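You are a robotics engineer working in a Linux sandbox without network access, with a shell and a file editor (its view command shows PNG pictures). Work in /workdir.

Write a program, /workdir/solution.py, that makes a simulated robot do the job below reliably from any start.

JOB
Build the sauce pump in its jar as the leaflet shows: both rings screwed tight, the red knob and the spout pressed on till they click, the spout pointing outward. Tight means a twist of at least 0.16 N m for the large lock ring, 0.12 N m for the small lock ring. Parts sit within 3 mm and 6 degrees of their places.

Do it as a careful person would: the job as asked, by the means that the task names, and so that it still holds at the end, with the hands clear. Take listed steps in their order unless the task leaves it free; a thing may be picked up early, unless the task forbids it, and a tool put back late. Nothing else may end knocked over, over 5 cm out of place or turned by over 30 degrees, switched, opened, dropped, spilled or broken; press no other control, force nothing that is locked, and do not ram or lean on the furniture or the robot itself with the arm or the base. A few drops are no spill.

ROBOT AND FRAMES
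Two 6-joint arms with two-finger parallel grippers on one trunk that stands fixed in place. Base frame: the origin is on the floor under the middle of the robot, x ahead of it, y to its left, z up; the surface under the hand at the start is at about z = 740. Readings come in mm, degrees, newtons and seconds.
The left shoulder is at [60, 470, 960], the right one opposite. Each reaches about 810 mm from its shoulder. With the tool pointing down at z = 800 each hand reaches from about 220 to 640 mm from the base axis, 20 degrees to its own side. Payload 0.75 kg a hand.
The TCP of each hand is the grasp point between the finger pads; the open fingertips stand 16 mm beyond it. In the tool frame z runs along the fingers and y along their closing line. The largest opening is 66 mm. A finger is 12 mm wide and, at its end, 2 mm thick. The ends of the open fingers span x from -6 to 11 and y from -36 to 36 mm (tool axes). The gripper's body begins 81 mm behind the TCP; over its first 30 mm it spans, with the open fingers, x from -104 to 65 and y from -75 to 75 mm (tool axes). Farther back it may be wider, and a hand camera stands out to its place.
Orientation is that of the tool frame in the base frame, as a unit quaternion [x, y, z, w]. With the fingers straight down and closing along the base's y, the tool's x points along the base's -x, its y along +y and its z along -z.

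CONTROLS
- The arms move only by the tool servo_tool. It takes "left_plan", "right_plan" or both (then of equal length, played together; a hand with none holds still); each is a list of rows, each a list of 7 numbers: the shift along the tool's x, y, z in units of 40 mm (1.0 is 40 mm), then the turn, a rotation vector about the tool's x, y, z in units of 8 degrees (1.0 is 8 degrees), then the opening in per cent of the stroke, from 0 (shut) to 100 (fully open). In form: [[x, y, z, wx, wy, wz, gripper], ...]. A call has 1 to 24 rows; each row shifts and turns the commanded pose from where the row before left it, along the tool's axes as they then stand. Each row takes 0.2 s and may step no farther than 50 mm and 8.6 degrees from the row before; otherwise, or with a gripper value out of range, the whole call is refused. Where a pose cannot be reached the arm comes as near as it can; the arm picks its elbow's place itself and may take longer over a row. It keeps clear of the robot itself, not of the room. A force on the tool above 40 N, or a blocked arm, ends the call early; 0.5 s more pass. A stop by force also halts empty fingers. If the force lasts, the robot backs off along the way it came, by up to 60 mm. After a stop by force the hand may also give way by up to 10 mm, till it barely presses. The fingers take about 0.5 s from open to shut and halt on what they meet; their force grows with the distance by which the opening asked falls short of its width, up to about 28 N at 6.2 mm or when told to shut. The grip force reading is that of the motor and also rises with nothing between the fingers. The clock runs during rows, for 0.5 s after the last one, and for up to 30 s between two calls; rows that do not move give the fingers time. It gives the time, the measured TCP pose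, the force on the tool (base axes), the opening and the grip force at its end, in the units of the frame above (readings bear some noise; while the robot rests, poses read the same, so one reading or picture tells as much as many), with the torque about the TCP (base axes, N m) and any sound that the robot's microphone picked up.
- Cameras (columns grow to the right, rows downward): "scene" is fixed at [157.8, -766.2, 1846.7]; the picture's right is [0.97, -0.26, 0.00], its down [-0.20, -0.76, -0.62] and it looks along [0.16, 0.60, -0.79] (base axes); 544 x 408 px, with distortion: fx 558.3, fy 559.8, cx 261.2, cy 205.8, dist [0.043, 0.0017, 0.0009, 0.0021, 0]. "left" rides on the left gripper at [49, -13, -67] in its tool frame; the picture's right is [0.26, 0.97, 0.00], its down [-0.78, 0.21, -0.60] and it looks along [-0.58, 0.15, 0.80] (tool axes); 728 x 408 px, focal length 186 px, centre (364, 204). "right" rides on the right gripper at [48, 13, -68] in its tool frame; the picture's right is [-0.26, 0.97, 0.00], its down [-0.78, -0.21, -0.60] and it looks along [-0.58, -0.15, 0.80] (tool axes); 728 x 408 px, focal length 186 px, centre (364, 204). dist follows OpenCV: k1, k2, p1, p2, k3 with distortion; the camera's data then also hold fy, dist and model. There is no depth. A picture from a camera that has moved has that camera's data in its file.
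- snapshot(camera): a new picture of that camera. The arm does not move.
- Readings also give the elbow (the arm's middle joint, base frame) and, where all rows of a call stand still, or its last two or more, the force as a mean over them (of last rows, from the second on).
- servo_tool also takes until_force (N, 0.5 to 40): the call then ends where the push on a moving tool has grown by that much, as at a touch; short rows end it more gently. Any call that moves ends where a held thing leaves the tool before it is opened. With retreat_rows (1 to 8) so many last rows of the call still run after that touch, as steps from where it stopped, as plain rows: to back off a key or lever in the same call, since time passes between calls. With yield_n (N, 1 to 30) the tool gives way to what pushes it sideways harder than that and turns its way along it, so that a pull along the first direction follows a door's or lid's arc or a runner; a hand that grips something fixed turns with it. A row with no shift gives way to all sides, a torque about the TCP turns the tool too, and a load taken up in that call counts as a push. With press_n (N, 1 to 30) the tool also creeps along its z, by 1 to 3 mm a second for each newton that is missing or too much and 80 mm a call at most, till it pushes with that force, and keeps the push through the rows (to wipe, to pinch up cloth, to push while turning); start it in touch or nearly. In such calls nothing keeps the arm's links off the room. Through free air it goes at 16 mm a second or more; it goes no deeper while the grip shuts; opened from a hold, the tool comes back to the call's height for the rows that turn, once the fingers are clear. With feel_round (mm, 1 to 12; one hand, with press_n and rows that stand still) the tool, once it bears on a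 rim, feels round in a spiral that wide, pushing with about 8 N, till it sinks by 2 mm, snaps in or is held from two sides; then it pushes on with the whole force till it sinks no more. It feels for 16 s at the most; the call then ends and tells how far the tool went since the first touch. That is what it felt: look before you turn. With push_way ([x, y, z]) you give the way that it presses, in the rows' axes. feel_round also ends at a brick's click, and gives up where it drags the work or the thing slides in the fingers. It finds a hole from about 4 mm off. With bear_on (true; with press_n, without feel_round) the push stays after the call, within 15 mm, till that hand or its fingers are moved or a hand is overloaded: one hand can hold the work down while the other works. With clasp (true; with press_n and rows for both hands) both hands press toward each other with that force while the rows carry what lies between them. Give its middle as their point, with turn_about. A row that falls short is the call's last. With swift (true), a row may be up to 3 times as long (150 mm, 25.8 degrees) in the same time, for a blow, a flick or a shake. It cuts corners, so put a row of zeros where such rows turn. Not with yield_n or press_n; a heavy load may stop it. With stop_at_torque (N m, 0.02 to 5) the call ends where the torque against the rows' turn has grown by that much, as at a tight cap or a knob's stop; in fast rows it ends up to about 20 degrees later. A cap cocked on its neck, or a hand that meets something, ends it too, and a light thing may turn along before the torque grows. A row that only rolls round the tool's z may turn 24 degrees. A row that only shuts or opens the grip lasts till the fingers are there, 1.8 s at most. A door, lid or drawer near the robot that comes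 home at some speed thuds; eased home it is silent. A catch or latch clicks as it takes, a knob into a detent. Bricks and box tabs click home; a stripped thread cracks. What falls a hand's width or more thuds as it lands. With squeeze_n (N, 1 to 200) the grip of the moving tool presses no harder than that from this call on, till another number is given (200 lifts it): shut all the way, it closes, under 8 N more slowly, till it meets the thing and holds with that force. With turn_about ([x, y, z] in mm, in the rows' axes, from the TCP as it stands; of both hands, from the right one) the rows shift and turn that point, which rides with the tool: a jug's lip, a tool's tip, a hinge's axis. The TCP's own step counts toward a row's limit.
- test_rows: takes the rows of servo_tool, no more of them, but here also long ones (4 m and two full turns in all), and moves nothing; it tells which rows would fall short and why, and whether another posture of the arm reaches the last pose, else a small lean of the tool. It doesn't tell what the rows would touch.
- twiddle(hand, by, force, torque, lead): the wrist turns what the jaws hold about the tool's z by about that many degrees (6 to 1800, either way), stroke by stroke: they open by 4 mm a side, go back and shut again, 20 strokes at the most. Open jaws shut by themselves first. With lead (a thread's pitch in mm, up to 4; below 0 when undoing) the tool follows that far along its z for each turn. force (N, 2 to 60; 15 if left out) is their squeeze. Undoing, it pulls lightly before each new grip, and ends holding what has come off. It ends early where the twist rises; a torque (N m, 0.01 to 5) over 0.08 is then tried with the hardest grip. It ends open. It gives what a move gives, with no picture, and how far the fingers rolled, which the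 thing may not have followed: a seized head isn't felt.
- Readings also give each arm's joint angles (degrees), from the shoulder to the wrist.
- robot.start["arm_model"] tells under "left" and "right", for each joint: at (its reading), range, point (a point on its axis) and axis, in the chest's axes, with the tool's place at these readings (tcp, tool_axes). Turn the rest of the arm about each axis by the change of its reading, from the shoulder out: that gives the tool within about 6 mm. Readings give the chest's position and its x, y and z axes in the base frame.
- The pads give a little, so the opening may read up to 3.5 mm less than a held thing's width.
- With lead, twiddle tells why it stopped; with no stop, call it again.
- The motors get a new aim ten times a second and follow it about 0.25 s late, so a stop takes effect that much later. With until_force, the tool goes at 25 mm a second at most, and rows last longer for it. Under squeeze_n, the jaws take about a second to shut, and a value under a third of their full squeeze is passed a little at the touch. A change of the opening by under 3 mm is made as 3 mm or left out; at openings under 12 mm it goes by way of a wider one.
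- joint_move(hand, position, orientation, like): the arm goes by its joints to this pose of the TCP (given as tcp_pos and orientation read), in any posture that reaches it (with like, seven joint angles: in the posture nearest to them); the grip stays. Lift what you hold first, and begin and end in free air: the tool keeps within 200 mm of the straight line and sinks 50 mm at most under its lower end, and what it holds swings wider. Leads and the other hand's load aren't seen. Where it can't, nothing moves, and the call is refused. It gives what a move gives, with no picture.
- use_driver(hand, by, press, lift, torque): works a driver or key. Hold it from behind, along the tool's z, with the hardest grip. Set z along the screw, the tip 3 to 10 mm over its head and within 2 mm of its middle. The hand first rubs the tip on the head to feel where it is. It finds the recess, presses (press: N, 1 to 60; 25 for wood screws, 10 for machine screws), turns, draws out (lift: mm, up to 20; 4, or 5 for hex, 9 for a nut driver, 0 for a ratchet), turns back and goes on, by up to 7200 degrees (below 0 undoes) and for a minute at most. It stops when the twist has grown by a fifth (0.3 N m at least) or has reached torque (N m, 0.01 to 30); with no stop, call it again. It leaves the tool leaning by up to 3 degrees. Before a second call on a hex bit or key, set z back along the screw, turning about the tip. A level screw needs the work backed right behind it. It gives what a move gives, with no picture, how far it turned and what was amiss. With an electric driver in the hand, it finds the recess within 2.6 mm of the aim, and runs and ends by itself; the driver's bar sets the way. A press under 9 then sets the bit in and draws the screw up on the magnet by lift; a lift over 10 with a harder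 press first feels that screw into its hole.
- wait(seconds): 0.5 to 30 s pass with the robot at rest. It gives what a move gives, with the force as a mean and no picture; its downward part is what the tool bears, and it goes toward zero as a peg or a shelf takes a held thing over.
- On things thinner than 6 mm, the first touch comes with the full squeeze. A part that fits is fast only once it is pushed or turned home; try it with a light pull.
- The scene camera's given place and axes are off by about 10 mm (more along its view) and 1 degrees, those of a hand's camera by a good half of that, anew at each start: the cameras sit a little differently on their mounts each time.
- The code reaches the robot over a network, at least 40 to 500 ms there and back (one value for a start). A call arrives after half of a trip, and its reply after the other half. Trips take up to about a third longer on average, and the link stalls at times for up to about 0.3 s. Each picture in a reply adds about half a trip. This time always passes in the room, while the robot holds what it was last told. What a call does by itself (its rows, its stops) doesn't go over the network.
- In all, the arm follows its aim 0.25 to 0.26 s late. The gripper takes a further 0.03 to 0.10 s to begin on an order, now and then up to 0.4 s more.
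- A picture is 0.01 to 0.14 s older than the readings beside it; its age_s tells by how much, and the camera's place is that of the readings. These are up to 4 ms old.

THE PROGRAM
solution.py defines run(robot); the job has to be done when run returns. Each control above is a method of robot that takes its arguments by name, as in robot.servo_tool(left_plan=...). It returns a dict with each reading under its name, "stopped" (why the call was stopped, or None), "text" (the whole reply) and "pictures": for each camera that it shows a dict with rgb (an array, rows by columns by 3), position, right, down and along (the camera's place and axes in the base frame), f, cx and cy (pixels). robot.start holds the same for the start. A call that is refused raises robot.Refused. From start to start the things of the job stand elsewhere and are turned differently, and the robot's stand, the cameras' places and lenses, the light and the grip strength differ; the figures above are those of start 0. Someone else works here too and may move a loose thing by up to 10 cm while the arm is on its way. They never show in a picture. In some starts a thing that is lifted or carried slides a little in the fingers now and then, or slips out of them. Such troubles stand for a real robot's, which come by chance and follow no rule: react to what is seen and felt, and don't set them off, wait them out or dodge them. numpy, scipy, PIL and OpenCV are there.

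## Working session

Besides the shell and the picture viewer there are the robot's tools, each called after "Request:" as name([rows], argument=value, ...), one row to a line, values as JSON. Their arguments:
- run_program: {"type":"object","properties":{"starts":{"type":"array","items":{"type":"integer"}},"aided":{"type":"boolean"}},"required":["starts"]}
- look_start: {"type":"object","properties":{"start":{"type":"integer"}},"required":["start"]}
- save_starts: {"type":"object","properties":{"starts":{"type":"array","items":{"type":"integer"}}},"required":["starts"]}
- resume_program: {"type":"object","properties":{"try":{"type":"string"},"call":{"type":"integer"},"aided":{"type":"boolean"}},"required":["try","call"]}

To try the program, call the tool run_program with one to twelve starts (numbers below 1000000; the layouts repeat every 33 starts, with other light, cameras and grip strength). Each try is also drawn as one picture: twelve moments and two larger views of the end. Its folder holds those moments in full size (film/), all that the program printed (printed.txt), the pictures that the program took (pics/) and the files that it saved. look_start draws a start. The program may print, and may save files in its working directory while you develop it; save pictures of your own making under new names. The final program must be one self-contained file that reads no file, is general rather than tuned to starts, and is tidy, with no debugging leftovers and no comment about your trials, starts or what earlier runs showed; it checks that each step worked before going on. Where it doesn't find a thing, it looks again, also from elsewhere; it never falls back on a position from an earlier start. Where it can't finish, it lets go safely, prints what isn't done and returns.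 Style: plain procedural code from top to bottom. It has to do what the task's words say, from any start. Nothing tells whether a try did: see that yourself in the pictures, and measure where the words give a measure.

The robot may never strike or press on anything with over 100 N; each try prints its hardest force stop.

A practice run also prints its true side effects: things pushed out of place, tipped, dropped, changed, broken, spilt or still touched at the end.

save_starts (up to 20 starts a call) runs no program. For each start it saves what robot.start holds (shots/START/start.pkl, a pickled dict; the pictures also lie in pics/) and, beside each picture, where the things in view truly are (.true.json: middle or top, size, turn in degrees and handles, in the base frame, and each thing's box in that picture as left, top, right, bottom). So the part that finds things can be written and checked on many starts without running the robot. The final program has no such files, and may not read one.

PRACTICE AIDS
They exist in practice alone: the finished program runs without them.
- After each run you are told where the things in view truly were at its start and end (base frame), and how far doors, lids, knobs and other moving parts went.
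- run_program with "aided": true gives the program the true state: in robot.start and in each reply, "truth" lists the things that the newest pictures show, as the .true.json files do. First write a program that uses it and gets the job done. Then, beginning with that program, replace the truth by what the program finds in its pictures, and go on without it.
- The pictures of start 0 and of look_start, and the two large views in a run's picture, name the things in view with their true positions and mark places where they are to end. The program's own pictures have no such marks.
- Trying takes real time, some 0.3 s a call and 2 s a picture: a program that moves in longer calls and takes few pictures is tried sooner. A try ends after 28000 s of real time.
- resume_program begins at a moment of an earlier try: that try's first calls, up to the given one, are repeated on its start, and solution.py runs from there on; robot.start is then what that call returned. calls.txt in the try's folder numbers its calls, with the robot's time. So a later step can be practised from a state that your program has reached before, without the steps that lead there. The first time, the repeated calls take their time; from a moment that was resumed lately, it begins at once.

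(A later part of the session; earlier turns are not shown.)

```bash
cd /workdir; cat src/f_find.py
```

```text
# ---------------------------------------------------------------- finding things

MAT, RED, YELLOW, BLUE, DARK, METAL = np.eye(6, dtype=np.float32)
BENCH = (200, 780), (-520, 620)
CELL = 2.0


def ramp(values, zero, one):
    return np.clip((values - zero) / (one - zero), 0, 1)


def colours(view):
    """For each pixel, how much it looks like mat, red, yellow, blue, black and bare metal."""
    if "colours" not in view:
        tone = tones(view)
        green = (tone[..., 1] > 0.06) & (tone[..., 2] > 0.06) & (finger_mask(view) > 0) & (tone[..., 0] > 4.2)
        state["mat tone"] = np.median(tone[green], 0) if green.sum() > 2000 else state["mat tone"]
        bright, over_red, over_blue = (tone - state["mat tone"]).transpose(2, 0, 1)
        red = ramp(over_red, -0.5, -0.7) * ramp(over_blue + 0.5 * over_red, 0.05, -0.15)
        yellow = ramp(over_blue, 0.07, 0.24) * ramp(over_red, -0.1, -0.25) * (1 - red)
        blue = ramp(over_blue, -0.3, -0.45)
        plain = (1 - red) * (1 - yellow) * (1 - blue) * ramp(over_red, -0.5, -0.4)
        grey = np.maximum(ramp(over_red, -0.07, -0.16), ramp(bright, 0.25, 0.45))
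        dark = plain * ramp(bright, -0.25, -0.5) * np.maximum(grey, ramp(bright, -0.6, -0.9))
        metal = plain * grey * ramp(bright, -0.25, 0)
        mat = plain * (1 - grey) * ramp(bright, -0.9, -0.6)
        view["colours"] = (255 * np.dstack([mat, red, yellow, blue, dark, metal])).astype(np.uint8)
    return view["colours"]


def colours_at(view, points):
    """What the view shows at a grid of points, and how much that counts."""
    pixels, rays = project(view, points), view["pose"][:3, 3] - points
    seen = cv2.remap(finger_mask(view), pixels.astype(np.float32), None, cv2.INTER_NEAREST)
    weight = seen * (300 * rays[..., 2].clip(0) / (rays ** 2).sum(-1)) ** 4
    return sample(colours(view), pixels) / np.float32(255), weight.astype(np.float32).clip(0, 2)


def make_scan(views, xs, ys, cell=CELL):
    """A grid on the bench to search in."""
    grid = np.dstack(np.meshgrid(np.arange(*xs, cell), np.arange(*ys, cell), [state["table"]], indexing="ij"))
    return {"views": views, "grid": grid, "layers": {}}


def layer(scan, height):
    """The mean colours that the views show on a level plane; no colour where none sees it."""
    if height not in scan["layers"]:
        total, weights = 0, 1e-3
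        for view in scan["views"]:
            found, weight = colours_at(view, scan["grid"] + height * UP)
            total, weights = total + found * weight[..., None], weights + weight
        scan["layers"][height] = total / weights[..., None]
    return scan["layers"][height]


def beside(line, distance):
    points = along(np.array(line, float), 5)
    return np.vstack([points[:, :3] + side * distance * np.cross(points[:, 3:], [0, 1, 0]) for side in (1, -1)])


# How each part looks: groups of points on and round it, each with the colours expected there.
COLLAR_SIGNS = [(circle(9, 10), YELLOW), (circle(17, 8), 1 - YELLOW), (circle(2, 10), 1 - 0.6 * YELLOW)]
SIGNS = {
    "lid": [(outline(67, 42, 12, 9), DARK), (outline(77, 52, 16, 6), 1 - DARK), (outline(53, 21, 10, 22), DARK)],
    "jar": [(outline(76, 51, 17, 10), DARK), (outline(86, 61, 22, 3), 1 - DARK), (outline(55, 30, 25, 12), DARK + METAL)],
    "body": [(circle(16.4, TUBE_TOP, LARGE_TUBE), METAL), (circle(9, TUBE_TOP, LARGE_TUBE), DARK + YELLOW),
             (circle(10.2, TUBE_TOP, SMALL_TUBE), METAL), (circle(4, TUBE_TOP, SMALL_TUBE), DARK + YELLOW),
             (outline(48, 17, 11, 14), METAL)],
    "drying block": [(outline(75, 20, 3, 20), BLUE), (outline(88, 33, 8, 14), 1 - BLUE)],
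    "knob": [(circle(17, 17), RED), (circle(6, 21), RED), (circle(26, 14), 1 - RED)],
    "rod": [(circle(11, 10), RED), (circle(19, 7), 1 - RED), (circle(1.5, 115), 0.3 + 0.7 * METAL)],
    "bush": [(circle(13, 10), BLUE), (circle(24, 8), 1 - BLUE)],
    "first collar": COLLAR_SIGNS,
    "second collar": COLLAR_SIGNS,
    "spout": [(beside(SPOUT_BEND[:5], 1), METAL), (beside(SPOUT_BEND[4:], 1), METAL), (beside(SPOUT_BEND, 13), 1 - METAL),
              (beside([(0, 0, 18), (0, 0, 28)], 5), 1 - MAT - 0.7 * METAL), (beside([(0, 0, 2), (0, 0, 12)], 2), METAL + 0.3 * MAT)],
    "large ring": [(circle(14, 28), METAL), (circle(20, 28), METAL), (circle(4, 28), DARK + MAT), (circle(29, 28), 1 - METAL)],
    "small ring": [(circle(14.5, 15), METAL), (circle(7, 15), DARK + MAT), (circle(21, 15), 1 - METAL)],
    "spring": [(circle(12, 44), METAL), (circle(9, 30), METAL), (circle(9, 12), METAL), (circle(21, 44), 1 - METAL),
               (circle(24, 6), 1 - METAL)],
    "large ball": [(circle(2, 15), METAL), (circle(6, 14), METAL), (circle(14, 14), 1 - METAL)],
    "small ball": [(circle(2.5, 11), METAL), (circle(9.5, 11), 1 - METAL), (circle(14, 11), 1 - METAL)],
}


# A part that has fallen over lies at one of these tilts, and shows the colours of its pieces.
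ON_SIDE = {
    "body": ((91, -91, 81, -81), [METAL] * 3),
    "spring": ((90,), [METAL]),
    "rod": ((95,), [RED, METAL]),
    "bush": ((124, 64), [BLUE] * 3),
    "large ring": ((90,), [METAL]),
    "small ring": ((90,), [METAL]),
    "first collar": ((90,), [YELLOW]),
    "second collar": ((90,), [YELLOW]),
}


def signs_of(name, pose):
    if name not in ON_SIDE or tilt_of(pose) < 45:
        return SIGNS[name]
    signs = []
    for piece, colour in zip(SHAPES[name]["solids"], ON_SIDE[name][1]):
        axis, radius = [ring.mean(0) for ring in piece["rings"]], np.ptp(piece["rings"][0][:, 0]) / 2
        signs += [(beside(axis, radius / 4), colour), (beside(axis, radius + 8), 1 - colour)]
    return signs


def lowered(name, rotation):
    """The part turned so, with its lowest point at no height."""
    return make_pose(-(SHAPES[name]["corners"] @ rotation[2]).min() * UP, rotation)


def resting(name, tilt, pitch=0):
    return lowered(name, turn(0, np.radians(tilt)) @ turn(1, np.radians(pitch)))


def bench_rests(name):
    """The ways in which a part lies on the bare bench when it has not fallen over."""
    return [resting(name, tilt) for tilt in ((101, -101) if name == "spout" else (0,))]


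def rests(name):
    """The ways in which a part may lie, in groups of like poses; after a fall it may lie on its side or on another thing."""
    fallen, on_lid = name in state["fallen"], (115, 128) if "lid" in built else ()
    if name == "spout":
        standing = [make_pose([0, 0, 6], turn(0, np.radians(tilt)) @ turn(1, 0.5)) for tilt in (25, 50, -25, -50)]
        groups = [[pose for rest in group for pose in turns_of(rest, range(0, 360, 6))] for group in (bench_rests(name), standing)]
    else:
        groups = [turns_of(np.eye(4), [0] if name in ROUND else range(0, 360 if name == "body" else 180, 4))]
    if fallen and name in ON_SIDE:
        groups += [turns_of(resting(name, tilt), range(0, 360, 6)) for tilt in ON_SIDE[name][0]]
    levels = [(0, 9, 18), on_lid] if fallen else [(0, 9, 18) if "ball" in name else (0,)]
    groups = [[shifted(pose, height * UP) for height in heights for pose in group] for group in groups for heights in levels if heights]
    for tilt in range(-72, 73, 16) if fallen and name == "spout" else []:
        pitches = np.linspace(0, 360, round(20 * np.cos(np.radians(tilt))), endpoint=False)
        groups.append([pose for pitch in pitches for pose in turns_of(resting(name, tilt, pitch), range(0, 360, 10))])
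    return groups


def likeness(scan, name, rest):
    """How well the part's signs match at each cell of the scan."""
    score, (rows, columns) = 1, scan["grid"].shape[:2]
    signs = signs_of(name, rest)
    for points, colour in signs:
        total, points = np.zeros((rows, columns), np.float32), points[:: 1 + len(points) // 24]
        for x, y, z in np.round(apply(rest, points) / [CELL, CELL, 3]).astype(int):
            key = max(z, 0), colour.tobytes()
            if key not in scan:
                found = layer(scan, 3 * key[0])
                scan[key] = np.pad(found @ colour + max(colour[0], 0.2) * (1 - found.sum(2)).clip(0), 80, "edge")
            total += scan[key][80 + x:, 80 + y:][:rows, :columns]
        score = score * total / len(points)
    return score ** (2 / len(signs))


def openness(scan):
    """How likely a stray part is to lie at each cell: hardly at the edge of the open mat, and not beyond it."""
    if "openness" not in scan:
        free = state["open mat"].query(scan["grid"])[0] < 6
        scan["openness"] = free * ramp(CELL * ndimage.distance_transform_edt(free), -25, 35)
    return scan["openness"]


def candidates(scan, name, poses):
    """The best distinct places for a part in one of the poses by its colours, as (score, pose)."""
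    best, which = 0, 0
    for k, rest in enumerate(poses):
        score = likeness(scan, name, rest)
        best, which = np.maximum(best, score), np.where(score > best, k, which)
    if name in GRIPS and name != "lid":
        best = best * ramp(ndimage.grey_closing(ndimage.uniform_filter(layer(scan, 3) @ MAT, 10), int(130 / CELL)), 0.3, 0.6)
    if "open mat" in state:
        best = best * openness(scan)
    if poses[0][2, 3] > 100:
        best = best * (np.linalg.norm(scan["grid"] - places["jar"][:3, 3], axis=2) < 90)
    found, best = [], best / (1 + (scan["grid"][..., 1] / 620) ** 8)
    for _ in range(12):
        cell = np.unravel_index(best.argmax(), best.shape)
        found.append((best[cell], shifted(poses[which[cell]], scan["grid"][cell])))
        best = best * (np.linalg.norm(scan["grid"] - scan["grid"][cell], axis=2) > 20)
    return [(score, pose) for score, pose in found if not overlaps(name, pose)][:6]


def match(name, view):
    """How well the view shows the part's colours at its place; what is out of sight tells nothing either way."""
    score, signs = 1, signs_of(name, places[name])
    for points, colour in signs:
        shown, weight = colours_at(view, apply(places[name], points)[None])
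        score *= np.where(weight > 0, shown @ colour, 0.65).mean()
    return score ** (2 / len(signs))


def best_views(views, point, count):
    return sorted(views, key=lambda view: -colours_at(view, point[None, None])[1].item())[:count]


def middle_of(name, pose=None):
    return apply(places[name] if pose is None else pose, SHAPES[name]["middle"])


def resting_spread(name, shift, sink):
    """How far a thing that lies about may be from where it is thought to be."""
    if name == "spout" or name in state["fallen"] and "ball" not in name:
        return [shift, shift, sink, sink / 40, sink / 40, shift / 60]
    return [shift, shift, 2.0 if "ball" in name else 1.0, 0, 0, 0 if name in ROUND else shift / 100]


def bed_down(name):
    """Takes a thing that lies about as it would on the bare bench to lie exactly so."""
    for rest in bench_rests(name):
        rest = upright(0, 0, state["table"], yaw_of(places[name])) @ rest
        shift = middle_of(name) - middle_of(name, rest)
        if rest[2, :3] @ places[name][2, :3] > 0.99 and abs(shift[2]) < 3:
            places[name] = shifted(rest, shift * [1, 1, 0])
            state["fallen"].discard(name)


def overlaps(name, pose):
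    """Whether the part would lie inside one that is known."""
    centres = np.array([np.mean(piece["rings"], (0, 1)) for piece in SHAPES[name]["bulk"]])
    core = apply(pose, (skin(name) + centres[cKDTree(centres).query(skin(name))[1]]) / 2)
    others = [other for other in places if other != name and not (name == "jar" and "jar" in places and other in in_jar())]
    return any(np.mean(depth_in(apply(inverse(places[other]), core), SHAPES[other]["bulk"]) > 0) > 0.2 * (name == "spout") for other in others)


def locate(name, scan):
    """The likely places of a part by its colours and its edges, each as (score, pose), the best first."""
    found = [candidate for poses in rests(name) for candidate in candidates(scan, name, poses)]
    if name == "lid":
        found += [(score, pose @ upright(0, 0, 0, np.pi)) for score, pose in found]
    fitted = [(0.0, upright(*scan["grid"].mean((0, 1))))]
    for score, pose in found:
        if score > 0.55 * max(other for other, _ in found):
            views = best_views(scan["views"], middle_of(name, pose), 7)
            for _ in range(1 + (name in state["fallen"])):
                correction, share, _ = fit_edges(SHAPES[name], [pose] * len(views), views, resting_spread(name, 3, 3), [name], 8)
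                pose = pose @ correction
            DBG.append((name, score, share, pose))  #dev
            fitted.append((score * share, pose))
    return sorted(fitted, key=lambda item: -item[0])


def find_parts(views):
    """Notes the places of the things that show clearly; returns guesses for the others."""
    scan, guesses = make_scan(views, *BENCH), {}
    for name in SIGNS:
        score, pose = locate(name, scan)[0]
        if score < 0.16:
            guesses[name] = pose
            continue
        places[name] = pose
        for view in views:
            view["things"][name] = pose, SHAPES[name]["solids"]
    return guesses


def find_clutter(views):
    """Maps the mat and, as points, the other things on it: space is free where pictures show mat through it."""
    known = [(pose, SHAPES[name]["bulk"]) for name, pose in places.items()]
    views = [{**view, "clear": finger_mask(view) * mask_of(view, known)} for view in views]
    scan = make_scan(views, (140, 900), (-640, 720), 4)
    grid = scan["grid"]
    labels, _ = ndimage.label(ndimage.binary_opening(layer(scan, 2) @ MAT > 0.6, iterations=2))
    state["mat"] = ConvexHull(grid[labels == np.bincount(labels[labels > 0]).argmax()][:, :2]).equations
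    standing, points = mat_margin(grid) > 8, []
    for height in range(3, 270, 12):
        found = [colours_at(view, grid + height * UP) for view in views]
        free = sum(((colour @ MAT > 0.7) - 0.2) * (weight > 0.002) for colour, weight in found)
        if height == 3:
            standing = ndimage.binary_opening(standing & (free < -0.5))
            state["free cells"] = grid[(mat_margin(grid) > 0) & ~ndimage.binary_dilation(standing, iterations=2)]
            labels, count = ndimage.label(standing)
            # Thin uprights escape the carving, so each large foot counts as bearing a post.
            feet = [grid[labels == k + 1] for k in range(count)]
            points += [foot.mean(0) + circle(6, z)[::4] for foot in feet if len(foot) > 70 for z in range(0, 160, 10)]
        # Of a tall thing only the foot is sure to be as near as it looks.
        standing &= (free <= 0) & (np.roll(standing, 1, 0) | (height < 90))
        points.append(grid[standing & ~ndimage.binary_erosion(standing)] + height * UP)
    state["clutter"] = np.vstack(points)


def mat_margin(points):
    """How far inside the mat's edge the points are."""
    return -(points[..., :2] @ state["mat"][:, :2].T + state["mat"][:, 2]).max(-1)
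DBG = []  #dev
```

```bash
cd /workdir; cat src/g_hand.py src/h_jar.py
```

```text
# ---------------------------------------------------------------- checking by sight

def refit(name, views, spread, search=14):
    """Corrects the place of a part from pictures; returns the share of its edges that were found."""
    correction, share, count = fit_edges(SHAPES[name], [places[name]] * len(views), views, spread, [name], search)
    places[name] = places[name] @ correction
    log('   refit', name, ps(places[name]), 'moved', correction[:3, 3], 'share %.2f n %d' % (share, count))  #dev
    return share


def refit_load(hand, view, first=False):
    """Corrects how the load sits between the fingers: they may shift it as they shut, and it may sink or swing in them."""
    arm, name = arms[hand], arms[hand]["load"]
    across, pose = view["tool"][:3, 1], view["tool"] @ arm["grip"]
    ahead = unit(np.cross(across, UP))
    frame = inverse(pose) @ make_pose(apply(view["tool"], PAD), np.column_stack([ahead, across, np.cross(ahead, across)]))
    spread = [1.5, 0.7, 0.4, 0.015, 0.04, 0.02] if first else [0.3, 0.3, 1.5, 0.01, 0.03, 0.01]
    correction, share, count = fit_edges(SHAPES[name], [pose], [view], spread, [name], 14, frame)
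    hold = apply(pose, SHAPES[name]["corners"])[:, 2].max() - apply(view["tool"], PAD)[2]
    slips, best = [(sunk, 0) for sunk in np.arange(4, min(hold + 6, 27), 3.5)], 1.25 * share + 0.04
    if share < 0.75 * arm["share"] or first and name in WEIGHTS:
        slips += [(sunk, swing) for sunk in (0, 7) for swing in (-0.3, -0.15, 0.15, 0.3)]
    mark = ''  #dev
    for sunk, swing in slips if name not in ENCLOSED else []:
        slip = nudge(frame, [0, 0, -sunk, 0, swing, 0])
        spread = [0.3, 0.3, 1.5, 0.01, 0.05 if swing else 0.012, 0.01]
        found, score, points = fit_edges(SHAPES[name], [pose @ slip], [view], spread, [name], 10, frame)
        score *= min((points + 10) / (count + 1), 1) * (0.92 if swing else 1)
        if score > best:
            correction, share, best = slip @ found, score, score
            mark = '-'  #dev
    c = inverse(frame) @ correction @ frame  #dev
    log('   in hand', name, c[:3, 3], np.degrees(Rotation.from_matrix(c[:3, :3]).as_rotvec()), 'share %s%.2f n %d' % (mark, share, count))  #dev
    arm.update(grip=arm["grip"] @ correction, share=share)
    places[name] = true_pose(hand) @ arm["grip"]
    view["things"][name] = places[name], SHAPES[name]["solids"]


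def distance_from(name, pose):
    corners = SHAPES[name]["corners"]
    return np.linalg.norm(apply(places[name], corners) - apply(pose, corners), axis=1).max()


def sighted(hand, name):
    """Looks at a part; returns how far it was from its known place, endless if it is not seen near there."""
    before, view = places[name], look(hand)
    share, colour = refit(name, [view], resting_spread(name, 4, 0.7)), match(name, view)
    log('   sighted', name, 'share %.2f colour %.2f' % (share, colour)); say_truth(name)  #dev
    if share < (0.2 if colour > 0.55 else 0.38):
        places[name] = before
        return np.inf
    return distance_from(name, before)


def nearest_hand(point):
    return min(HANDS, key=lambda hand: np.linalg.norm(point - arms[hand]["shoulder"]))


def view_from(hand, point, height, heading, lean):
    """Takes a picture from over the point, or from as near to that as there is room."""
    points = obstacles()
    for more in range(0, 130, 20):
        pose = raised(hand, make_pose([*point[:2], state["table"]], pointing(heading, lean)), state["table"] + height + more)
        if room(hand, pose, STROKE, points) > 25:
            break
    arms[hand]["opening"] = STROKE
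    go(hand, pose)
    return look(hand)


def views_round(point, height):
    """Pictures of a point from several sides."""
    hand = nearest_hand(point)
    outward = unit((point - arms[hand]["shoulder"]) * [1, 1, 0])
    heading = np.degrees(np.arctan2(outward[1], outward[0]))
    make_way(hand)
    return [view_from(hand, point - back * outward + aside * np.cross(UP, outward), height, heading + swing, 15)
            for back, aside, swing in ((110, 0, 0), (50, 70, -35), (50, -70, 35), (0, 0, 0))]


def scan_round(views, point):
    return make_scan(views, point[0] + [-140, 140], point[1] + [-140, 140])


def best_near(name, point, height):
    """Looks closely all round a point; returns the likeliest place of the thing there, as (score, pose)."""
    found = locate(name, scan_round(views_round(point, height), point))[0]
    log('   found', found[0], ps(found[1])); say_truth(name)  #dev
    return found


def search(name, last, height=165):
    """Finds a thing that is not where it was thought to be: close to that point at first, then all over the bench."""
    TAG[0] = 'search ' + name; log('SEARCH', name, last)  #dev
    found, views, tried = [best_near(name, last, height)], [], []
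    if found[0][0] < 0.17:
        for hand, side in zip(HANDS, (1, -1)):
            make_way(hand)
            views += [view_from(hand, [x, side * y], max(z, height), -side * heading, lean)
                      for x, y, z, heading, lean, _ in FIRST_SURVEY]
        for _, guess in locate(name, make_scan(views, *BENCH)):
            point = middle_of(name, guess)
            if found[-1][0] < 0.17 and len(tried) < 3 and all(np.linalg.norm(point - other) > 70 for other in tried):
                log('   guess', _, ps(guess))  #dev
                tried.append(point)
                found.append(best_near(name, point, height))
    score, pose = max(found, key=lambda item: item[0])
    if score < 0.1:
        raise RuntimeError("the %s is not to be seen" % name)
    places[name] = pose
    bed_down(name)


# ---------------------------------------------------------------- taking and setting down

def reach_for(hand, name, grasp, opening):
    """Brings the open fingers round a part; False if it has moved and the grasp has to be chosen anew."""
    rise, planned = hover_rise(name, places[name], grasp), places[name]
    make_way(hand)
    arms[hand]["opening"] = STROKE
    go(hand, shifted(planned @ grasp, rise * UP))
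    for k in range(4):
        moved = sighted(hand, name)
        if moved == np.inf:
            search(name, middle_of(name))
        if distance_from(name, planned) > 14:
            return False
        if moved == np.inf:
            make_way(hand)
            go(hand, shifted(places[name] @ grasp, rise * UP))
        if moved == np.inf or k and moved < 2.5:
            arms[hand]["opening"] = min(opening, STROKE)
            settle(hand, places[name] @ grasp, within=1.2, heights=(rise - 18, 5))
            return True
        move(hand, shifted(places[name] @ grasp, (rise - 8) * UP), stride=12)
    return False


def back_off(hand, height):
    """Draws the open fingers back along themselves, then up."""
    pose = true_pose(hand) @ make_pose([0, 0, -min(height, 45 if lean_of(true_pose(hand)) > 45 else 0)])
    move(hand, pose, raised(hand, pose, true_pose(hand)[2, 3] + height), stride=15)
    renew_command(hand)


def in_fingers(hand):
    return arms[hand]["load"] and -4.5 < arms[hand]["width"] - arms[hand]["span"] < 3


def holds(hand):
    if not in_fingers(hand):
        raise RuntimeError("the %s is not in the fingers" % arms[hand]["load"])


def grip(hand, name, grasp, width):
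    set_opening(hand, 0, squeeze_n=200)
    held = inverse(true_pose(hand)) @ places[name]
    arms[hand].update(load=name, span=width, share=0, grip=shifted(held, [0, -apply(held @ grasp, PAD)[1], 0]))
    log('   width', arms[hand]["width"], state["reply"][hand + "_finger_force"])  #dev
    holds(hand)


def lift_clear(hand):
    """Lifts the load straight up, off whatever it stands in or on."""
    name = arms[hand]["load"]
    corners, points = apply(places[name], SHAPES[name]["corners"]), obstacles()
    below = cKDTree(apply(places[name], skin(name))[:, :2]).query(points[:, :2])[0] < 5
    rise = points[below, 2].max(initial=0) + 14 - corners[:, 2].min()
    move(hand, raised(hand, true_pose(hand), true_pose(hand)[2, 3] + max(rise, 26)), stride=12)


def pick(name, way):
    """Takes a part in the planned way; False if it has moved and the way has to be planned anew."""
    hand = way["hand"]
    TAG[0] = 'pick ' + name; log('PICK', name, hand, 'cost %.1f' % way["cost"], ps(places[name] @ way["grasp"]), way["pull"])  #dev
    if not reach_for(hand, name, way["grasp"], way["width"] + 12):
        return False
    grip(hand, name, way["grasp"], way["width"])
    if way["pull"].any():
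        move(hand, shifted(true_pose(hand), way["pull"]), stride=5, force=3 * UP)
        log('   pulled', ps(places[name]), arms[hand]["force"]); say_truth(name)  #dev
    lift_clear(hand)
    holds(hand)
    refit_load(hand, look(hand), True)
    return True


def tool_for(hand, pose):
    return pose @ inverse(arms[hand]["grip"])


def let_go(hand):
    set_opening(hand, arms[hand]["width"] + 11, rows=2)
    name, arms[hand]["load"] = arms[hand]["load"], None
    back_off(hand, max(apply(places[name], SHAPES[name]["corners"])[:, 2].max() - true_pose(hand)[2, 3], 0) + 40)


def lose(name):
    state["lost"][name] = places.pop(name)
    state["fallen"].add(name)


def set_down(hand, goal):
    name = arms[hand]["load"]
    TAG[0] = 'park ' + name; log('PARK', name, ps(goal))  #dev
    go(hand, tool_for(hand, shifted(goal, 24 * UP)))
    holds(hand)
    refit_load(hand, look(hand))
    for height in (13, 5):
        move(hand, tool_for(hand, shifted(goal, height * UP)), stride=10)
    move(hand, tool_for(hand, shifted(goal, -UP)), stride=5, force=-UP)
    log('   set', ps(places[name]), arms[hand]["force"])  #dev
    let_go(hand)
    places[name] = make_pose([*places[name][:2, 3], goal[2, 3]], goal[:3, :3])
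    bed_down(name)
    if sighted(hand, name) == np.inf:
        lose(name)
        raise RuntimeError("the %s is not where it was set down" % name)


def shoulder_distances(points):
    return np.array([np.linalg.norm((points - arms[hand]["shoulder"])[..., :2], axis=-1) for hand in HANDS])


def loose_neighbours(name, within):
    others = [other for other in GRIPS if other in places and other != name and other not in built]
    gaps = {other: gap(apply(inverse(places[name]), apply(places[other], skin(other))), SHAPES[name]["bulk"]) for other in others}
    return sorted((other for other in others if gaps[other] < within), key=gaps.get)


def uppermost(name):
    """The part itself or, if one lies on it, that one."""
    return next((other for other in loose_neighbours(name, 2) if other in ROUND and places[other][2, 3] > places[name][2, 3] + 5), name)


def free_spots(name, lying, keep_out=(), between=False):
    """Lists of poses for the part, lying in one of these ways on the open mat, the best spot first; if asked, between both hands."""
    spots = make_scan([], (240, 620), (-480, 480), 15)["grid"].reshape(-1, 3)
    points = np.vstack([obstacles(name), *keep_out])
    tall = points[points[:, 2] > state["table"] + 70]
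    free, roomy = (cKDTree(cloud[:, :2]).query(spots[:, :2])[0] for cloud in (points, tall))
    free -= np.ptp(apply(lying[0], SHAPES[name]["corners"])[:, :2], axis=0).min() / 2
    reach = shoulder_distances(spots).max(0) if between else shoulder_distances(spots).min(0)
    cost = 40 / free.clip(1, 60) + 250 / roomy.clip(1, 130) + (reach / 560) ** 8 + (260 / reach) ** 6
    cost += np.linalg.norm(spots - places[name][:3, 3], axis=1) / 250 + 12 / mat_margin(spots).clip(1, 60)
    cost[(free < 13) | (reach > 700) | (mat_margin(spots) < 15)] = np.inf
    flat = points[points[:, 2] < state["table"] + 140] * [1, 1, 0] + (state["table"] + 8) * UP
    while cost.min() < np.inf:
        spot = spots[cost.argmin()]
        poses = [shifted(pose, spot - middle_of(name, pose) * [1, 1, 0]) for rest in lying for pose in turns_of(rest)]
        poses = [pose for pose in poses if gap(apply(inverse(pose), flat), SHAPES[name]["bulk"]) > 12]
        poses = [pose for pose in poses if mat_margin(apply(pose, SHAPES[name]["corners"])).min() > 4]
        cost[np.linalg.norm(spots - spot, axis=1) < (45 if poses else 20)] = np.inf
        if poses:
            yield poses


def parking_way(name, lying, keep_out, between, onward):
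    """A way to a free spot from which the part can go on as the onward task asks or, with none, can be taken by each hand."""
    best = {"cost": np.inf}
    for count, poses in enumerate(islice(free_spots(name, lying, keep_out, between), 12)):
        if name == "spout" and abs(places[name][2, 1]) > 0.9:
            poses = [pose for pose in poses if pose[2, 1] * places[name][2, 1] > 0]
        task = task_for(name, poses, 4)
        way = plan(task, places[name]) if poses else best
        if way["cost"] < best["cost"] and (onward or between):
            tolls = [plan(onward, pose)["cost"] if onward else sum(plan(task_for(name, [pose], 4, [hand]), pose)["cost"] for hand in HANDS)
                     for pose in poses[:1 if name in ROUND else None]]
            way = plan(task, places[name], np.array(tolls))
        best = min(best, way, key=lambda found: found["cost"])
        if best["cost"] < (30 if onward or between else 18) + 4 * count:
            break
    return best


def park(name, keep_out=(), between=False, onward=None):
    """Moves a part to a free spot, if asked between both hands; False if there is no way to."""
    for _ in range(4):
        way = parking_way(name, bench_rests(name), keep_out, between, onward)
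        if way["cost"] == np.inf and name in state["fallen"] and not (between or onward):
            way = parking_way(name, [lowered(name, places[name][:3, :3])], keep_out, between, onward)
        if way["cost"] == np.inf:
            break
        if pick(name, way):
            set_down(way["hand"], way["goal"])
            return True
    return False


# ---------------------------------------------------------------- bringing the jar within reach

# A hand that points straight down works this far from its shoulder.
UPRIGHT_REACH = 548.0
# For the bulky parts: how far from a shoulder they are easily taken and put, how steeply it gets harder,
# and what it costs to pass them to the other hand.
BULKY = {"lid": (590, 545, 30, 6), "body": (620, 570, 24, 3)}


def station_cost(jar):
    """How awkward the building is with the jar here, counted in extra moves of a part; endless if a ring could not be turned."""
    tubes = shoulder_distances(apply(jar, [[SMALL_TUBE, 0, 0], [-SMALL_TUBE, 0, 0]])).min(0).max()
    if tubes > UPRIGHT_REACH or mat_margin(apply(jar, SHAPES["jar"]["lines"][0])).min() < -6:
        return np.inf
    names = [name for name in GRIPS if name in places]
    take_within, put_within, steepness, handing_over = np.array([BULKY.get(name, (660, 610, 14, 1.3)) for name in names]).T
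    taking = 0.4 * (shoulder_distances(np.array([places[name][:3, 3] for name in names])) / take_within) ** 14
    putting = 0.4 * (shoulder_distances(jar[:3, 3])[:, None] / put_within) ** steepness
    return (tubes / 545) ** 16 + np.minimum((taking + putting).min(0), handing_over + taking.min(0) + putting.min(0)).sum()


def track_of(shift):
    """The space that the jar's base sweeps, in the jar's frame."""
    base = SHAPES["jar"]["lines"][0][:, :2]
    corners = np.vstack([base, base + (shift @ places["jar"][:3, :3])[:2]])
    corners = corners[ConvexHull(corners).vertices]
    return solid(*(np.column_stack([corners, np.full(len(corners), z)]) for z in (-50.0, 300.0)))


def in_the_way(shift, clouds):
    """The things, given as flat clouds of points in the jar's frame, that the jar would come too near to on its way."""
    track, start, names = [track_of(shift)], [track_of(0 * UP)], []
    for name, cloud in clouds.items():
        passed = gap(cloud, track) < min(gap(cloud, start) - 1, 15)
        if passed or name in GRIPS and gap(cloud - shift @ places["jar"][:3, :3], start) < 22:
            names.append(name)
    return names


def pinch_for(shift):
    """A hand and a grasp on the jar's rim, from which the pull runs through the jar's middle."""
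    jar, best = places["jar"], (np.inf, None, None)
    way, points = unit(shift @ jar[:3, :3])[:2], obstacles("jar")
    for axis, half, flat in ((0, 68.5, 22), (1, 43.5, 46)):
        aside = way[1 - axis] * half / max(abs(way[axis]), 1e-3)
        point = np.r_[np.roll([np.sign(way[axis]) * half, np.clip(aside, -flat, flat)], axis), 94]
        for hand in HANDS if abs(aside) < flat + 22 else []:
            for heading in (90 - 90 * axis, 270 - 90 * axis):
                for lean in LEANS:
                    grasp = grasp_at(point, pointing(heading, lean))
                    cost = sum(pose_cost(hand, shifted(jar, share * shift) @ grasp, rise, 34, points) for share, rise in ((0, 46), (1, 40)))
                    best = min(best, (cost + (lean / 32) ** 2 + max(abs(aside) - flat, 0) / 6, hand, grasp), key=lambda found: found[0])
    return best


def choose_station(movable, slid):
    """Where to slide the jar: the shift, the parts to be moved first, the hand and its grasp; None if it can stay."""
    jar, options = places["jar"], []
    clouds = {"clutter": state["clutter"], **{name: apply(pose, skin(name)[::3]) for name, pose in places.items() if name != "jar"}}
    clouds = {name: apply(inverse(jar), cloud) * [1, 1, 0] for name, cloud in clouds.items()}
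    for spot in make_scan([], (270, 520), (-300, 300), 12)["grid"].reshape(-1, 3):
        shift = (spot - jar[:3, 3]) * [1, 1, 0]
        cost = max(station_cost(shifted(jar, shift + miss * unit(shift))) for miss in (-8, 12))
        if cost < np.inf:
            names = in_the_way(shift, clouds)
            if set(names) <= movable:
                options.append((cost + len(names) + np.linalg.norm(shift) / 200 + 1 + 3 * slid, shift, names))
    for cost, shift, names in sorted(options, key=lambda option: option[0]):
        if cost > station_cost(jar):
            break
        cost, hand, grasp = pinch_for(shift)
        if cost < np.inf:
            return shift, names, hand, grasp
    if station_cost(jar) == np.inf:
        raise RuntimeError("there is no way to bring the jar within reach")
    return None


def slide_jar(hand, grasp, shift):
    """The jar is too heavy to carry: the hand takes part of its weight and draws it along."""
    TAG[0] = 'slide'; log('SLIDE', hand, shift, ps(places["jar"] @ grasp))  #dev
    if not reach_for(hand, "jar", grasp, 30):
        return False
    if set_opening(hand, 0, squeeze_n=200) < 8:
        start, force = true_pose(hand), 9 * UP + 5 * unit(shift)
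        for share in np.r_[np.linspace(0, 1, int(np.linalg.norm(shift) / 22) + 2), 1]:
            stopped = move(hand, shifted(start, share * shift), stride=8, force=force)
            miss = start[:3, 3] + share * shift - true_pose(hand)[:3, 3]
            log('   slid %.2f' % share, miss, 'force', force, 'read', arms[hand]["force"], arms[hand]["width"])  #dev
            force = force + 0.15 * miss * [1, 1, 0]
            if stopped or np.linalg.norm(miss) > 50 or not 0.8 < arms[hand]["width"] < 10:
                break
        move(hand, make_pose([*true_pose(hand)[:2, 3], start[2, 3]], start[:3, :3]), stride=8, force=0 * UP)
        places["jar"] = shifted(places["jar"], (true_pose(hand) - start)[:3, 3] * [1, 1, 0])
    set_opening(hand, 26, rows=2)
    back_off(hand, 50)
    if sighted(hand, "jar") > 14:
        search("jar", middle_of("jar"))
    return True


def fetch_barred_parts():
    """Moves the parts to which the pump, once it stands in the jar, would bar the way."""
    posts = [circle(22 if z < 170 else 12, z, x)[::3] for x in (-33, 33) for z in range(120, 225, 13)]
    pump = apply(places["jar"], np.vstack([skin("jar"), *posts]))
    for name in GRIPS:
        task = {**task_for(name, [places[name]], 4), "around": np.vstack([state["clutter"], pump])}
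        if name != "body" and plan(task, places[name])["cost"] == np.inf:
            log('BARRED', name)  #dev
            any(park(name, [pump], between) for between in (True, False))


def place_jar():
    """Clears the way for the jar and slides it to where the hands can work on it."""
    movable, slid = set(GRIPS), False
    for _ in range(16):
        station = choose_station(movable, slid)
        if station is None:
            return fetch_barred_parts()
        shift, names, hand, grasp = station
        log('STATION', places["jar"][:3, 3] + shift, names, hand)  #dev
        track = [apply(shifted(places["jar"], share * shift), skin("jar")) for share in (0.25, 0.5, 0.75, 1)]
        if not names:
            slid |= slide_jar(hand, grasp, shift)
            continue
        name = uppermost(max(names, key=lambda name: np.ptp(SHAPES[name]["corners"], axis=0).max()))
        if not park(name, track):
            movable.discard(name)
    raise RuntimeError("the jar is not within reach")
```

```bash
cd /workdir; sed -n 1,290p src/i_build.py
```

```text
# ---------------------------------------------------------------- building

BODY_IN_JAR, ROD_TOP = 16.0, 197.5
# The steps of the leaflet. For each part, on the pump body: its tube, the heights at which it has to find
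# its way in, the height at which it is let go and the height at which it ends.
STEPS = {
    "body": (0, [96], 0, 0),
    "large ball": (LARGE_TUBE, [TUBE_TOP], 136, 15.5),
    "small ball": (SMALL_TUBE, [TUBE_TOP], 136, 85),
    "spring": (LARGE_TUBE, [TUBE_TOP], 112, 37.5),
    "rod": (LARGE_TUBE, [TUBE_TOP], 84, 82.5),
    "lid": (0, [ROD_TOP, TUBE_TOP - 5, 97], 90, 90),
    "bush": (LARGE_TUBE, [ROD_TOP, TUBE_TOP], 124.7, 124.7),
    "large ring": (LARGE_TUBE, [ROD_TOP, 136], 119, 112),
    "small ring": (SMALL_TUBE, [TUBE_TOP], 119, 112),
    "first collar": (LARGE_TUBE, [ROD_TOP], 148.5, 147.5),
    "second collar": (LARGE_TUBE, [ROD_TOP], 158.8, 157.8),
    "spout": (SMALL_TUBE, [TUBE_TOP], 118, 116),
    "knob": (LARGE_TUBE, [ROD_TOP], 190, 186),
}
TIGHT = {"large ring": 0.16, "small ring": 0.12}
# Holds on the pump: the height on the part, its width there and the headings of the hand. The spout is turned
# by its collar, and pressed with the fingertips bearing on top of that.
SPOUT_COLLAR = (27, 22, (0, 180))
PRESSED = {"spout": (39.5, 12, (0, 180)), "knob": (10, 40, range(0, 360, 30))}
ROOMY = ("body", "large ball", "small ball")


def pump_frame():
    return places["body"] if "body" in built else places["jar"] @ upright(0, 0, BODY_IN_JAR)


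def station_of(name, height, yaw=0.0):
    """The pose of a part on its way in; at the end the lid follows the jar."""
    pose = pump_frame() @ upright(STEPS[name][0], 0, height, yaw)
    if name == "lid" and height < 110:
        pose = upright(*places["jar"][:2, 3], pose[2, 3], yaw_of(pose) + wrap(2 * (yaw_of(places["jar"]) - yaw_of(pose))) / 2)
    return pose


def height_of(name):
    return places[name][2, 3] - pump_frame()[2, 3]


def yaw_on_pump(pose):
    return wrap(yaw_of(pose) - yaw_of(pump_frame()))


def pump_shape(*more):
    """The tubes and what sits fast on them as one shape in the pump's frame, and the names of these parts."""
    names = [name for name in built if name in ("body", "bush", *TIGHT, *more)] or ["jar"]
    joined = {"solids": [], "sides": [], "lines": []}
    for name in names:
        pose = inverse(pump_frame()) @ places[name]
        joined["lines"] += [apply(pose, line) for line in SHAPES[name]["lines"]]
        for key in ("solids", "sides"):
            joined[key] += [solid(*(apply(pose, ring) for ring in piece["rings"])) for piece in SHAPES[name][key]]
    return make_shape(**joined), names


def in_jar():
    """The parts that are built in, and one that has just been put in its place."""
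    loose = [name for name in STEPS if name in places and name not in (*built, *(arm["load"] for arm in arms.values()))]
    return [*built, *(name for name in loose if sits(name, 12))]


def shift_pump(motion):
    for name in ["jar", *in_jar()]:
        places[name] = motion @ places[name]


def refit_pump(views, shift):
    """Corrects the place of the jar and the pump; if they show much less clearly than of late, they have been moved."""
    for (shape, names), spread, search in ((pump_shape("lid"), shift, 14), (pump_shape(), 1, 0)):
        before = pump_frame()
        frame = upright(*before[:2, 3], state["table"] + BODY_IN_JAR, yaw_of(before)) if search else before
        correction, share, count = fit_edges(shape, [frame] * len(views), views, [spread, spread, 2 if search else 1, 0, 0, spread / 80], names, search)
        log('   pump', ps(frame @ correction), 'moved', correction[:3, 3], 'share %.2f n %d' % (share, count))  #dev
        if search and count > 30:
            if share < 0.55 * np.median(state["pump shares"][-5:]):
                raise RuntimeError("the jar is not where it was")
            state["pump shares"].append(share)
        shift_pump(frame @ correction @ inverse(before))
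        for view in views:
            view["things"].update({name: (places[name], SHAPES[name]["solids"]) for name in ["jar", *built]})


def viewpoint(hand, pose):
    """A pose near the given one from which the camera sees the pump past the load."""
    arm, found = arms[hand], [(0, pose)]
    side, points, (shape, names) = unit(pose[:3, 1] * [1, 1, 0]), obstacles(), pump_shape()
    for ahead, aside in ((20, 0), (35, 0), (15, 45), (15, -45), (0, 90), (0, -90)):
        tool = shifted(pose, ahead * np.cross(side, UP) + aside * side + 6 * UP)
        if reach_margin(hand, tool) > 4 and room(hand, tool, arm["width"], points) > 5:
            things = {name: (tool @ arm["grip"] if name == arm["load"] else place, SHAPES[name]["solids"]) for name, place in places.items()}
            view = {**state["view"], "tool": tool, "pose": tool @ arm["mount"], "width": arm["width"], "things": things}
            found.append((len(visible_edges(shape, pump_frame(), view, names)) / (1 + abs(aside) / 70 + ahead / 200), tool))
    return max(found, key=lambda item: item[0])[1]


def feel_in(hand):
    """Lets the hand feel round for the opening under its load."""
    way = true_pose(hand)[:3, :3].T @ -UP
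    take_readings(state["robot"].servo_tool(**{hand + "_plan": [[0.0] * 7] * 4}, press_n=7, feel_round=4, push_way=way.tolist()))
    forget_command(hand)


def take_aim(hand, name, yaw):
    """Brings the held part over its place, while the camera checks how it is held and where the pump stands."""
    gate, views = STEPS[name][1][0], []
    go(hand, viewpoint(hand, tool_for(hand, station_of(name, gate + HOVER, yaw))))
    for shift in (3, 1):
        holds(hand)
        views.append(look(hand))
        refit_load(hand, views[-1])
        if shift > 1 or name != "lid":
            refit_pump(views, shift)
        move(hand, tool_for(hand, station_of(name, gate + 11 + 2 * shift, yaw)), stride=15)


def insert(hand, name, yaw):
    """Lowers the held part, past each edge on its way, to where it is let go; False if it sticks."""
    _, gates, release, _ = STEPS[name]
    TAG[0] = 'put ' + name  #dev
    take_aim(hand, name, yaw)
    tip = arms[hand]["grip"][:3, 3]
    for gate in gates:
        settle(hand, tool_for(hand, station_of(name, gate + 5, yaw)), tip, 1.5 if name in ROOMY else 0.6, (4,) if gate == gates[0] else (14, 5))
        say_gate(name, hand, gate)  #dev
        holds(hand)
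        if release > gate:
            return True
        move(hand, aim_at(hand, tool_for(hand, station_of(name, max(gate - 10, release), yaw)), tip), stride=7, force=0 * UP)
        log('   past gate %.1f' % height_of(name), arms[hand]["force"])  #dev
        if gate - release > 7 and height_of(name) > gate - 3.5:
            feel_in(hand)
            log('   felt %.1f' % height_of(name), arms[hand]["force"]); say_truth(name)  #dev
            if height_of(name) > gate - 3:
                return False
    if name == "lid":
        return work_in(hand)
    for force in (1, 4):
        move(hand, aim_at(hand, tool_for(hand, station_of(name, release, yaw)), tip), stride=9, force=-force * UP)
        log('   down %.1f' % height_of(name), arms[hand]["force"]); say_truth(name)  #dev
        if height_of(name) < release + 3:
            return True
    return height_of(name) < release + 6


def work_in(hand):
    """Stirs the lid round on the jar's rim, with a light push, till its lip is in all round."""
    seat, angles = STEPS["lid"][3], np.arange(1, 21) * np.pi / 5
    sizes = np.minimum(np.minimum(angles, angles[-1] - angles) / 1.9, 1)
    for slack in (2, 4.5):
        middle = station_of("lid", height_of("lid"))
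        move(hand, *(tool_for(hand, middle @ upright(5 * size * np.cos(angle), 5 * size * np.sin(angle), 0, 0.07 * size * np.sin(1.5 * angle)))
                     for size, angle in zip(sizes, angles)), stride=10, force=np.array([0.01, 0, -4]))
        move(hand, aim_at(hand, tool_for(hand, station_of("lid", seat)), arms[hand]["grip"][:3, 3]), stride=7, force=-3 * UP)
        log('   worked %.1f' % height_of("lid"), arms[hand]["force"]); say_truth("lid")  #dev
        if height_of("lid") < seat + slack:
            return True
    return False


def press_home(hand):
    """Pushes the held part down, harder and harder, till it clicks."""
    start, name = true_pose(hand), arms[hand]["load"]
    for force in (6, 12, 16, 20, 23, 26, 29):
        if name in state["clicked"] or move(hand, shifted(start, (true_pose(hand) - start)[2, 3] * UP), force=-force * UP):
            break
        log('   pushed', force, state["reply"].get("heard"), height_of(name), arms[hand]["force"])  #dev
    move(hand, shifted(start, (true_pose(hand) - start)[2, 3] * UP), force=0 * UP)


# ---------------------------------------------------------------- checking each step

def seat_of(name, yaw=0.0):
    """Where a part should be by now: the rings rest higher till they are screwed down."""
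    return station_of(name, STEPS[name][3] + 6 * (name in TIGHT and name not in built), yaw)


def sits(name, slack):
    """Whether the part, as it was last seen, is in its place and no higher than by the slack."""
    off = places[name][:3, 3] - seat_of(name)[:3, 3]
    return np.hypot(*off[:2]) < 6 and -6.5 < off[2] < slack and tilt_of(places[name]) < max(8, 1.7 * slack)


def two_views(hand):
    """Pictures from where the hand has drawn back to, and from a little farther on."""
    views, pose = [look(hand)], true_pose(hand)
    move(hand, raised(hand, shifted(pose, 45 * unit(np.cross(pose[:3, 1], UP))), pose[2, 3] + 10))
    return views + [look(hand)]


def other_seats(name, pose):
    """How else a part may sit there: the spout turned in its tube, a loose ring cocked on it."""
    if name == "spout":
        return turns_of(pose, range(10, 360, 10))
    if name in TIGHT and name not in built:
        return [turned @ nudge(make_pose(SHAPES[name]["middle"]), [0, 0, 5, 0.19, 0, 0]) for turned in turns_of(pose, range(0, 360, 60))]
    return []


def seen_on_pump(name, views):
    """Corrects the place of a part on the pump; False if it does not show there."""
    refit_pump(views, 2)
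    before = places[name]
    spread = [0.7, 0.7, 4, 0.015, 0.015, 0 if name in ROUND else 0.01 if name == "lid" else 0.06]
    found = [(refit(name, views, [2, 2, 3, 0.02, 0.02, 0.03] if name == "body" else spread), places[name])]
    for pose in other_seats(name, before) if found[0][0] < 0.3 else []:
        places[name] = pose
        found.append((0.85 * refit(name, views, spread), places[name]))
    share, pose = max(found, key=lambda item: item[0])
    places[name] = pose if share >= 0.24 else before
    log('   SEAT', name, '%.1f' % (pose[2, 3] - seat_of(name)[2, 3]), 'tilt %.1f' % tilt_of(pose), 'share %.2f' % share, 'yaw %.1f' % np.degrees(yaw_on_pump(pose))); say_truth(name, 'jar', 'body')  #dev
    return share >= 0.24


def seen_inside(name):
    """Looks straight down a tube, where a ball or the spring shows much darker than the rim."""
    top, points = station_of(name, TUBE_TOP)[:3, 3], obstacles()
    hand = nearest_hand(top)
    eye = arms[hand]["mount"][:3, 3]
    pose = min((make_pose(top + 112 * UP - rotation @ eye, rotation) for rotation in map(pointing, ANY)),
               key=lambda pose: pose_cost(hand, pose, 0, arms[hand]["width"], points))
    TAG[0] = 'peek ' + name  #dev
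    make_way(hand)
    go(hand, pose)
    settle(hand, pose, eye, 2)
    view = look(hand)
    refit_pump([view], 2)
    rim = apply(station_of(name, TUBE_TOP), circle(16.4 if STEPS[name][0] == LARGE_TUBE else 10.2, 0))
    rim, inside = (sample(tones(view), project(view, points)[None])[0, :, 0]
                   for points in (rim, apply(seat_of(name), SHAPES[name]["corners"] * [0.85, 0.85, 0.8])))
    log('   INSIDE', name, np.percentile(inside, [25, 50]) - np.median(rim)); say_truth(name)  #dev
    return np.percentile(inside, 25) < np.median(rim) - (0.8 if name == "spring" else 1.1)


# ---------------------------------------------------------------- the steps

def make_reachable(name, onward):
    """Moves a part, or what stands in its way, so that it can be taken better; False if nothing can be moved."""
    log('RELAY', name)  #dev
    return (any(park(name, between=between, onward=onward) for between in (name in ROUND, name not in ROUND))
            or park(name, between=True) or any(map(park, loose_neighbours(name, 38))) or park(name))


def take(name):
    """Picks a part up so that it can go to its place, by way of free spots if need be; returns the hand and its yaw there."""
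    _, gates, release, _ = STEPS[name]
    angles = ANY if name in ROUND else {"body": (0, 180), "lid": (0,), "spout": range(-135, 136, 15)}[name]
    state["leeway"] = 0
    for _ in range(8):
        onward = task_for(name, turns_of(station_of(name, release), angles), gates[0] - release)
        way = plan(onward, places[name], np.abs(angles) / 60 * (name == "spout"))
        if way["cost"] < np.inf:
            if pick(name, way):
                return way["hand"], yaw_on_pump(way["goal"])
        elif not make_reachable(name, onward):
            if state["leeway"] > 8:
                break
            state["leeway"] += 4
    raise RuntimeError("the %s cannot be picked up" % name)


def place(name):
    """Takes a part and leaves it in its place on the pump."""
    slack = 2.8 if name == "lid" else 9 if name in TIGHT else 6.5
    if not built:
        place_jar()
    if not sits(name, slack):
        hand, yaw = take(name)
        if not insert(hand, name, yaw):
            lift_clear(hand)
            if not insert(hand, name, yaw):
                raise RuntimeError("the %s does not go in" % name)
        if name == "knob":
            press_home(hand)
        let_go(hand)
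        places[name] = seat_of(name, yaw)
        if name not in state["clicked"] and not (seen_inside(name) if name in ENCLOSED else seen_on_pump(name, two_views(hand))):
            lose(name)
            raise RuntimeError("the %s does not show in its place" % name)
    if not sits(name, slack):
        raise RuntimeError("the %s does not sit right" % name)
    if name == "body":
        places[name] = upright(*places[name][:3, 3], yaw_of(places[name]))
    else:
        places[name] = seat_of(name, yaw_on_pump(places[name]))
    built.append(name)
```

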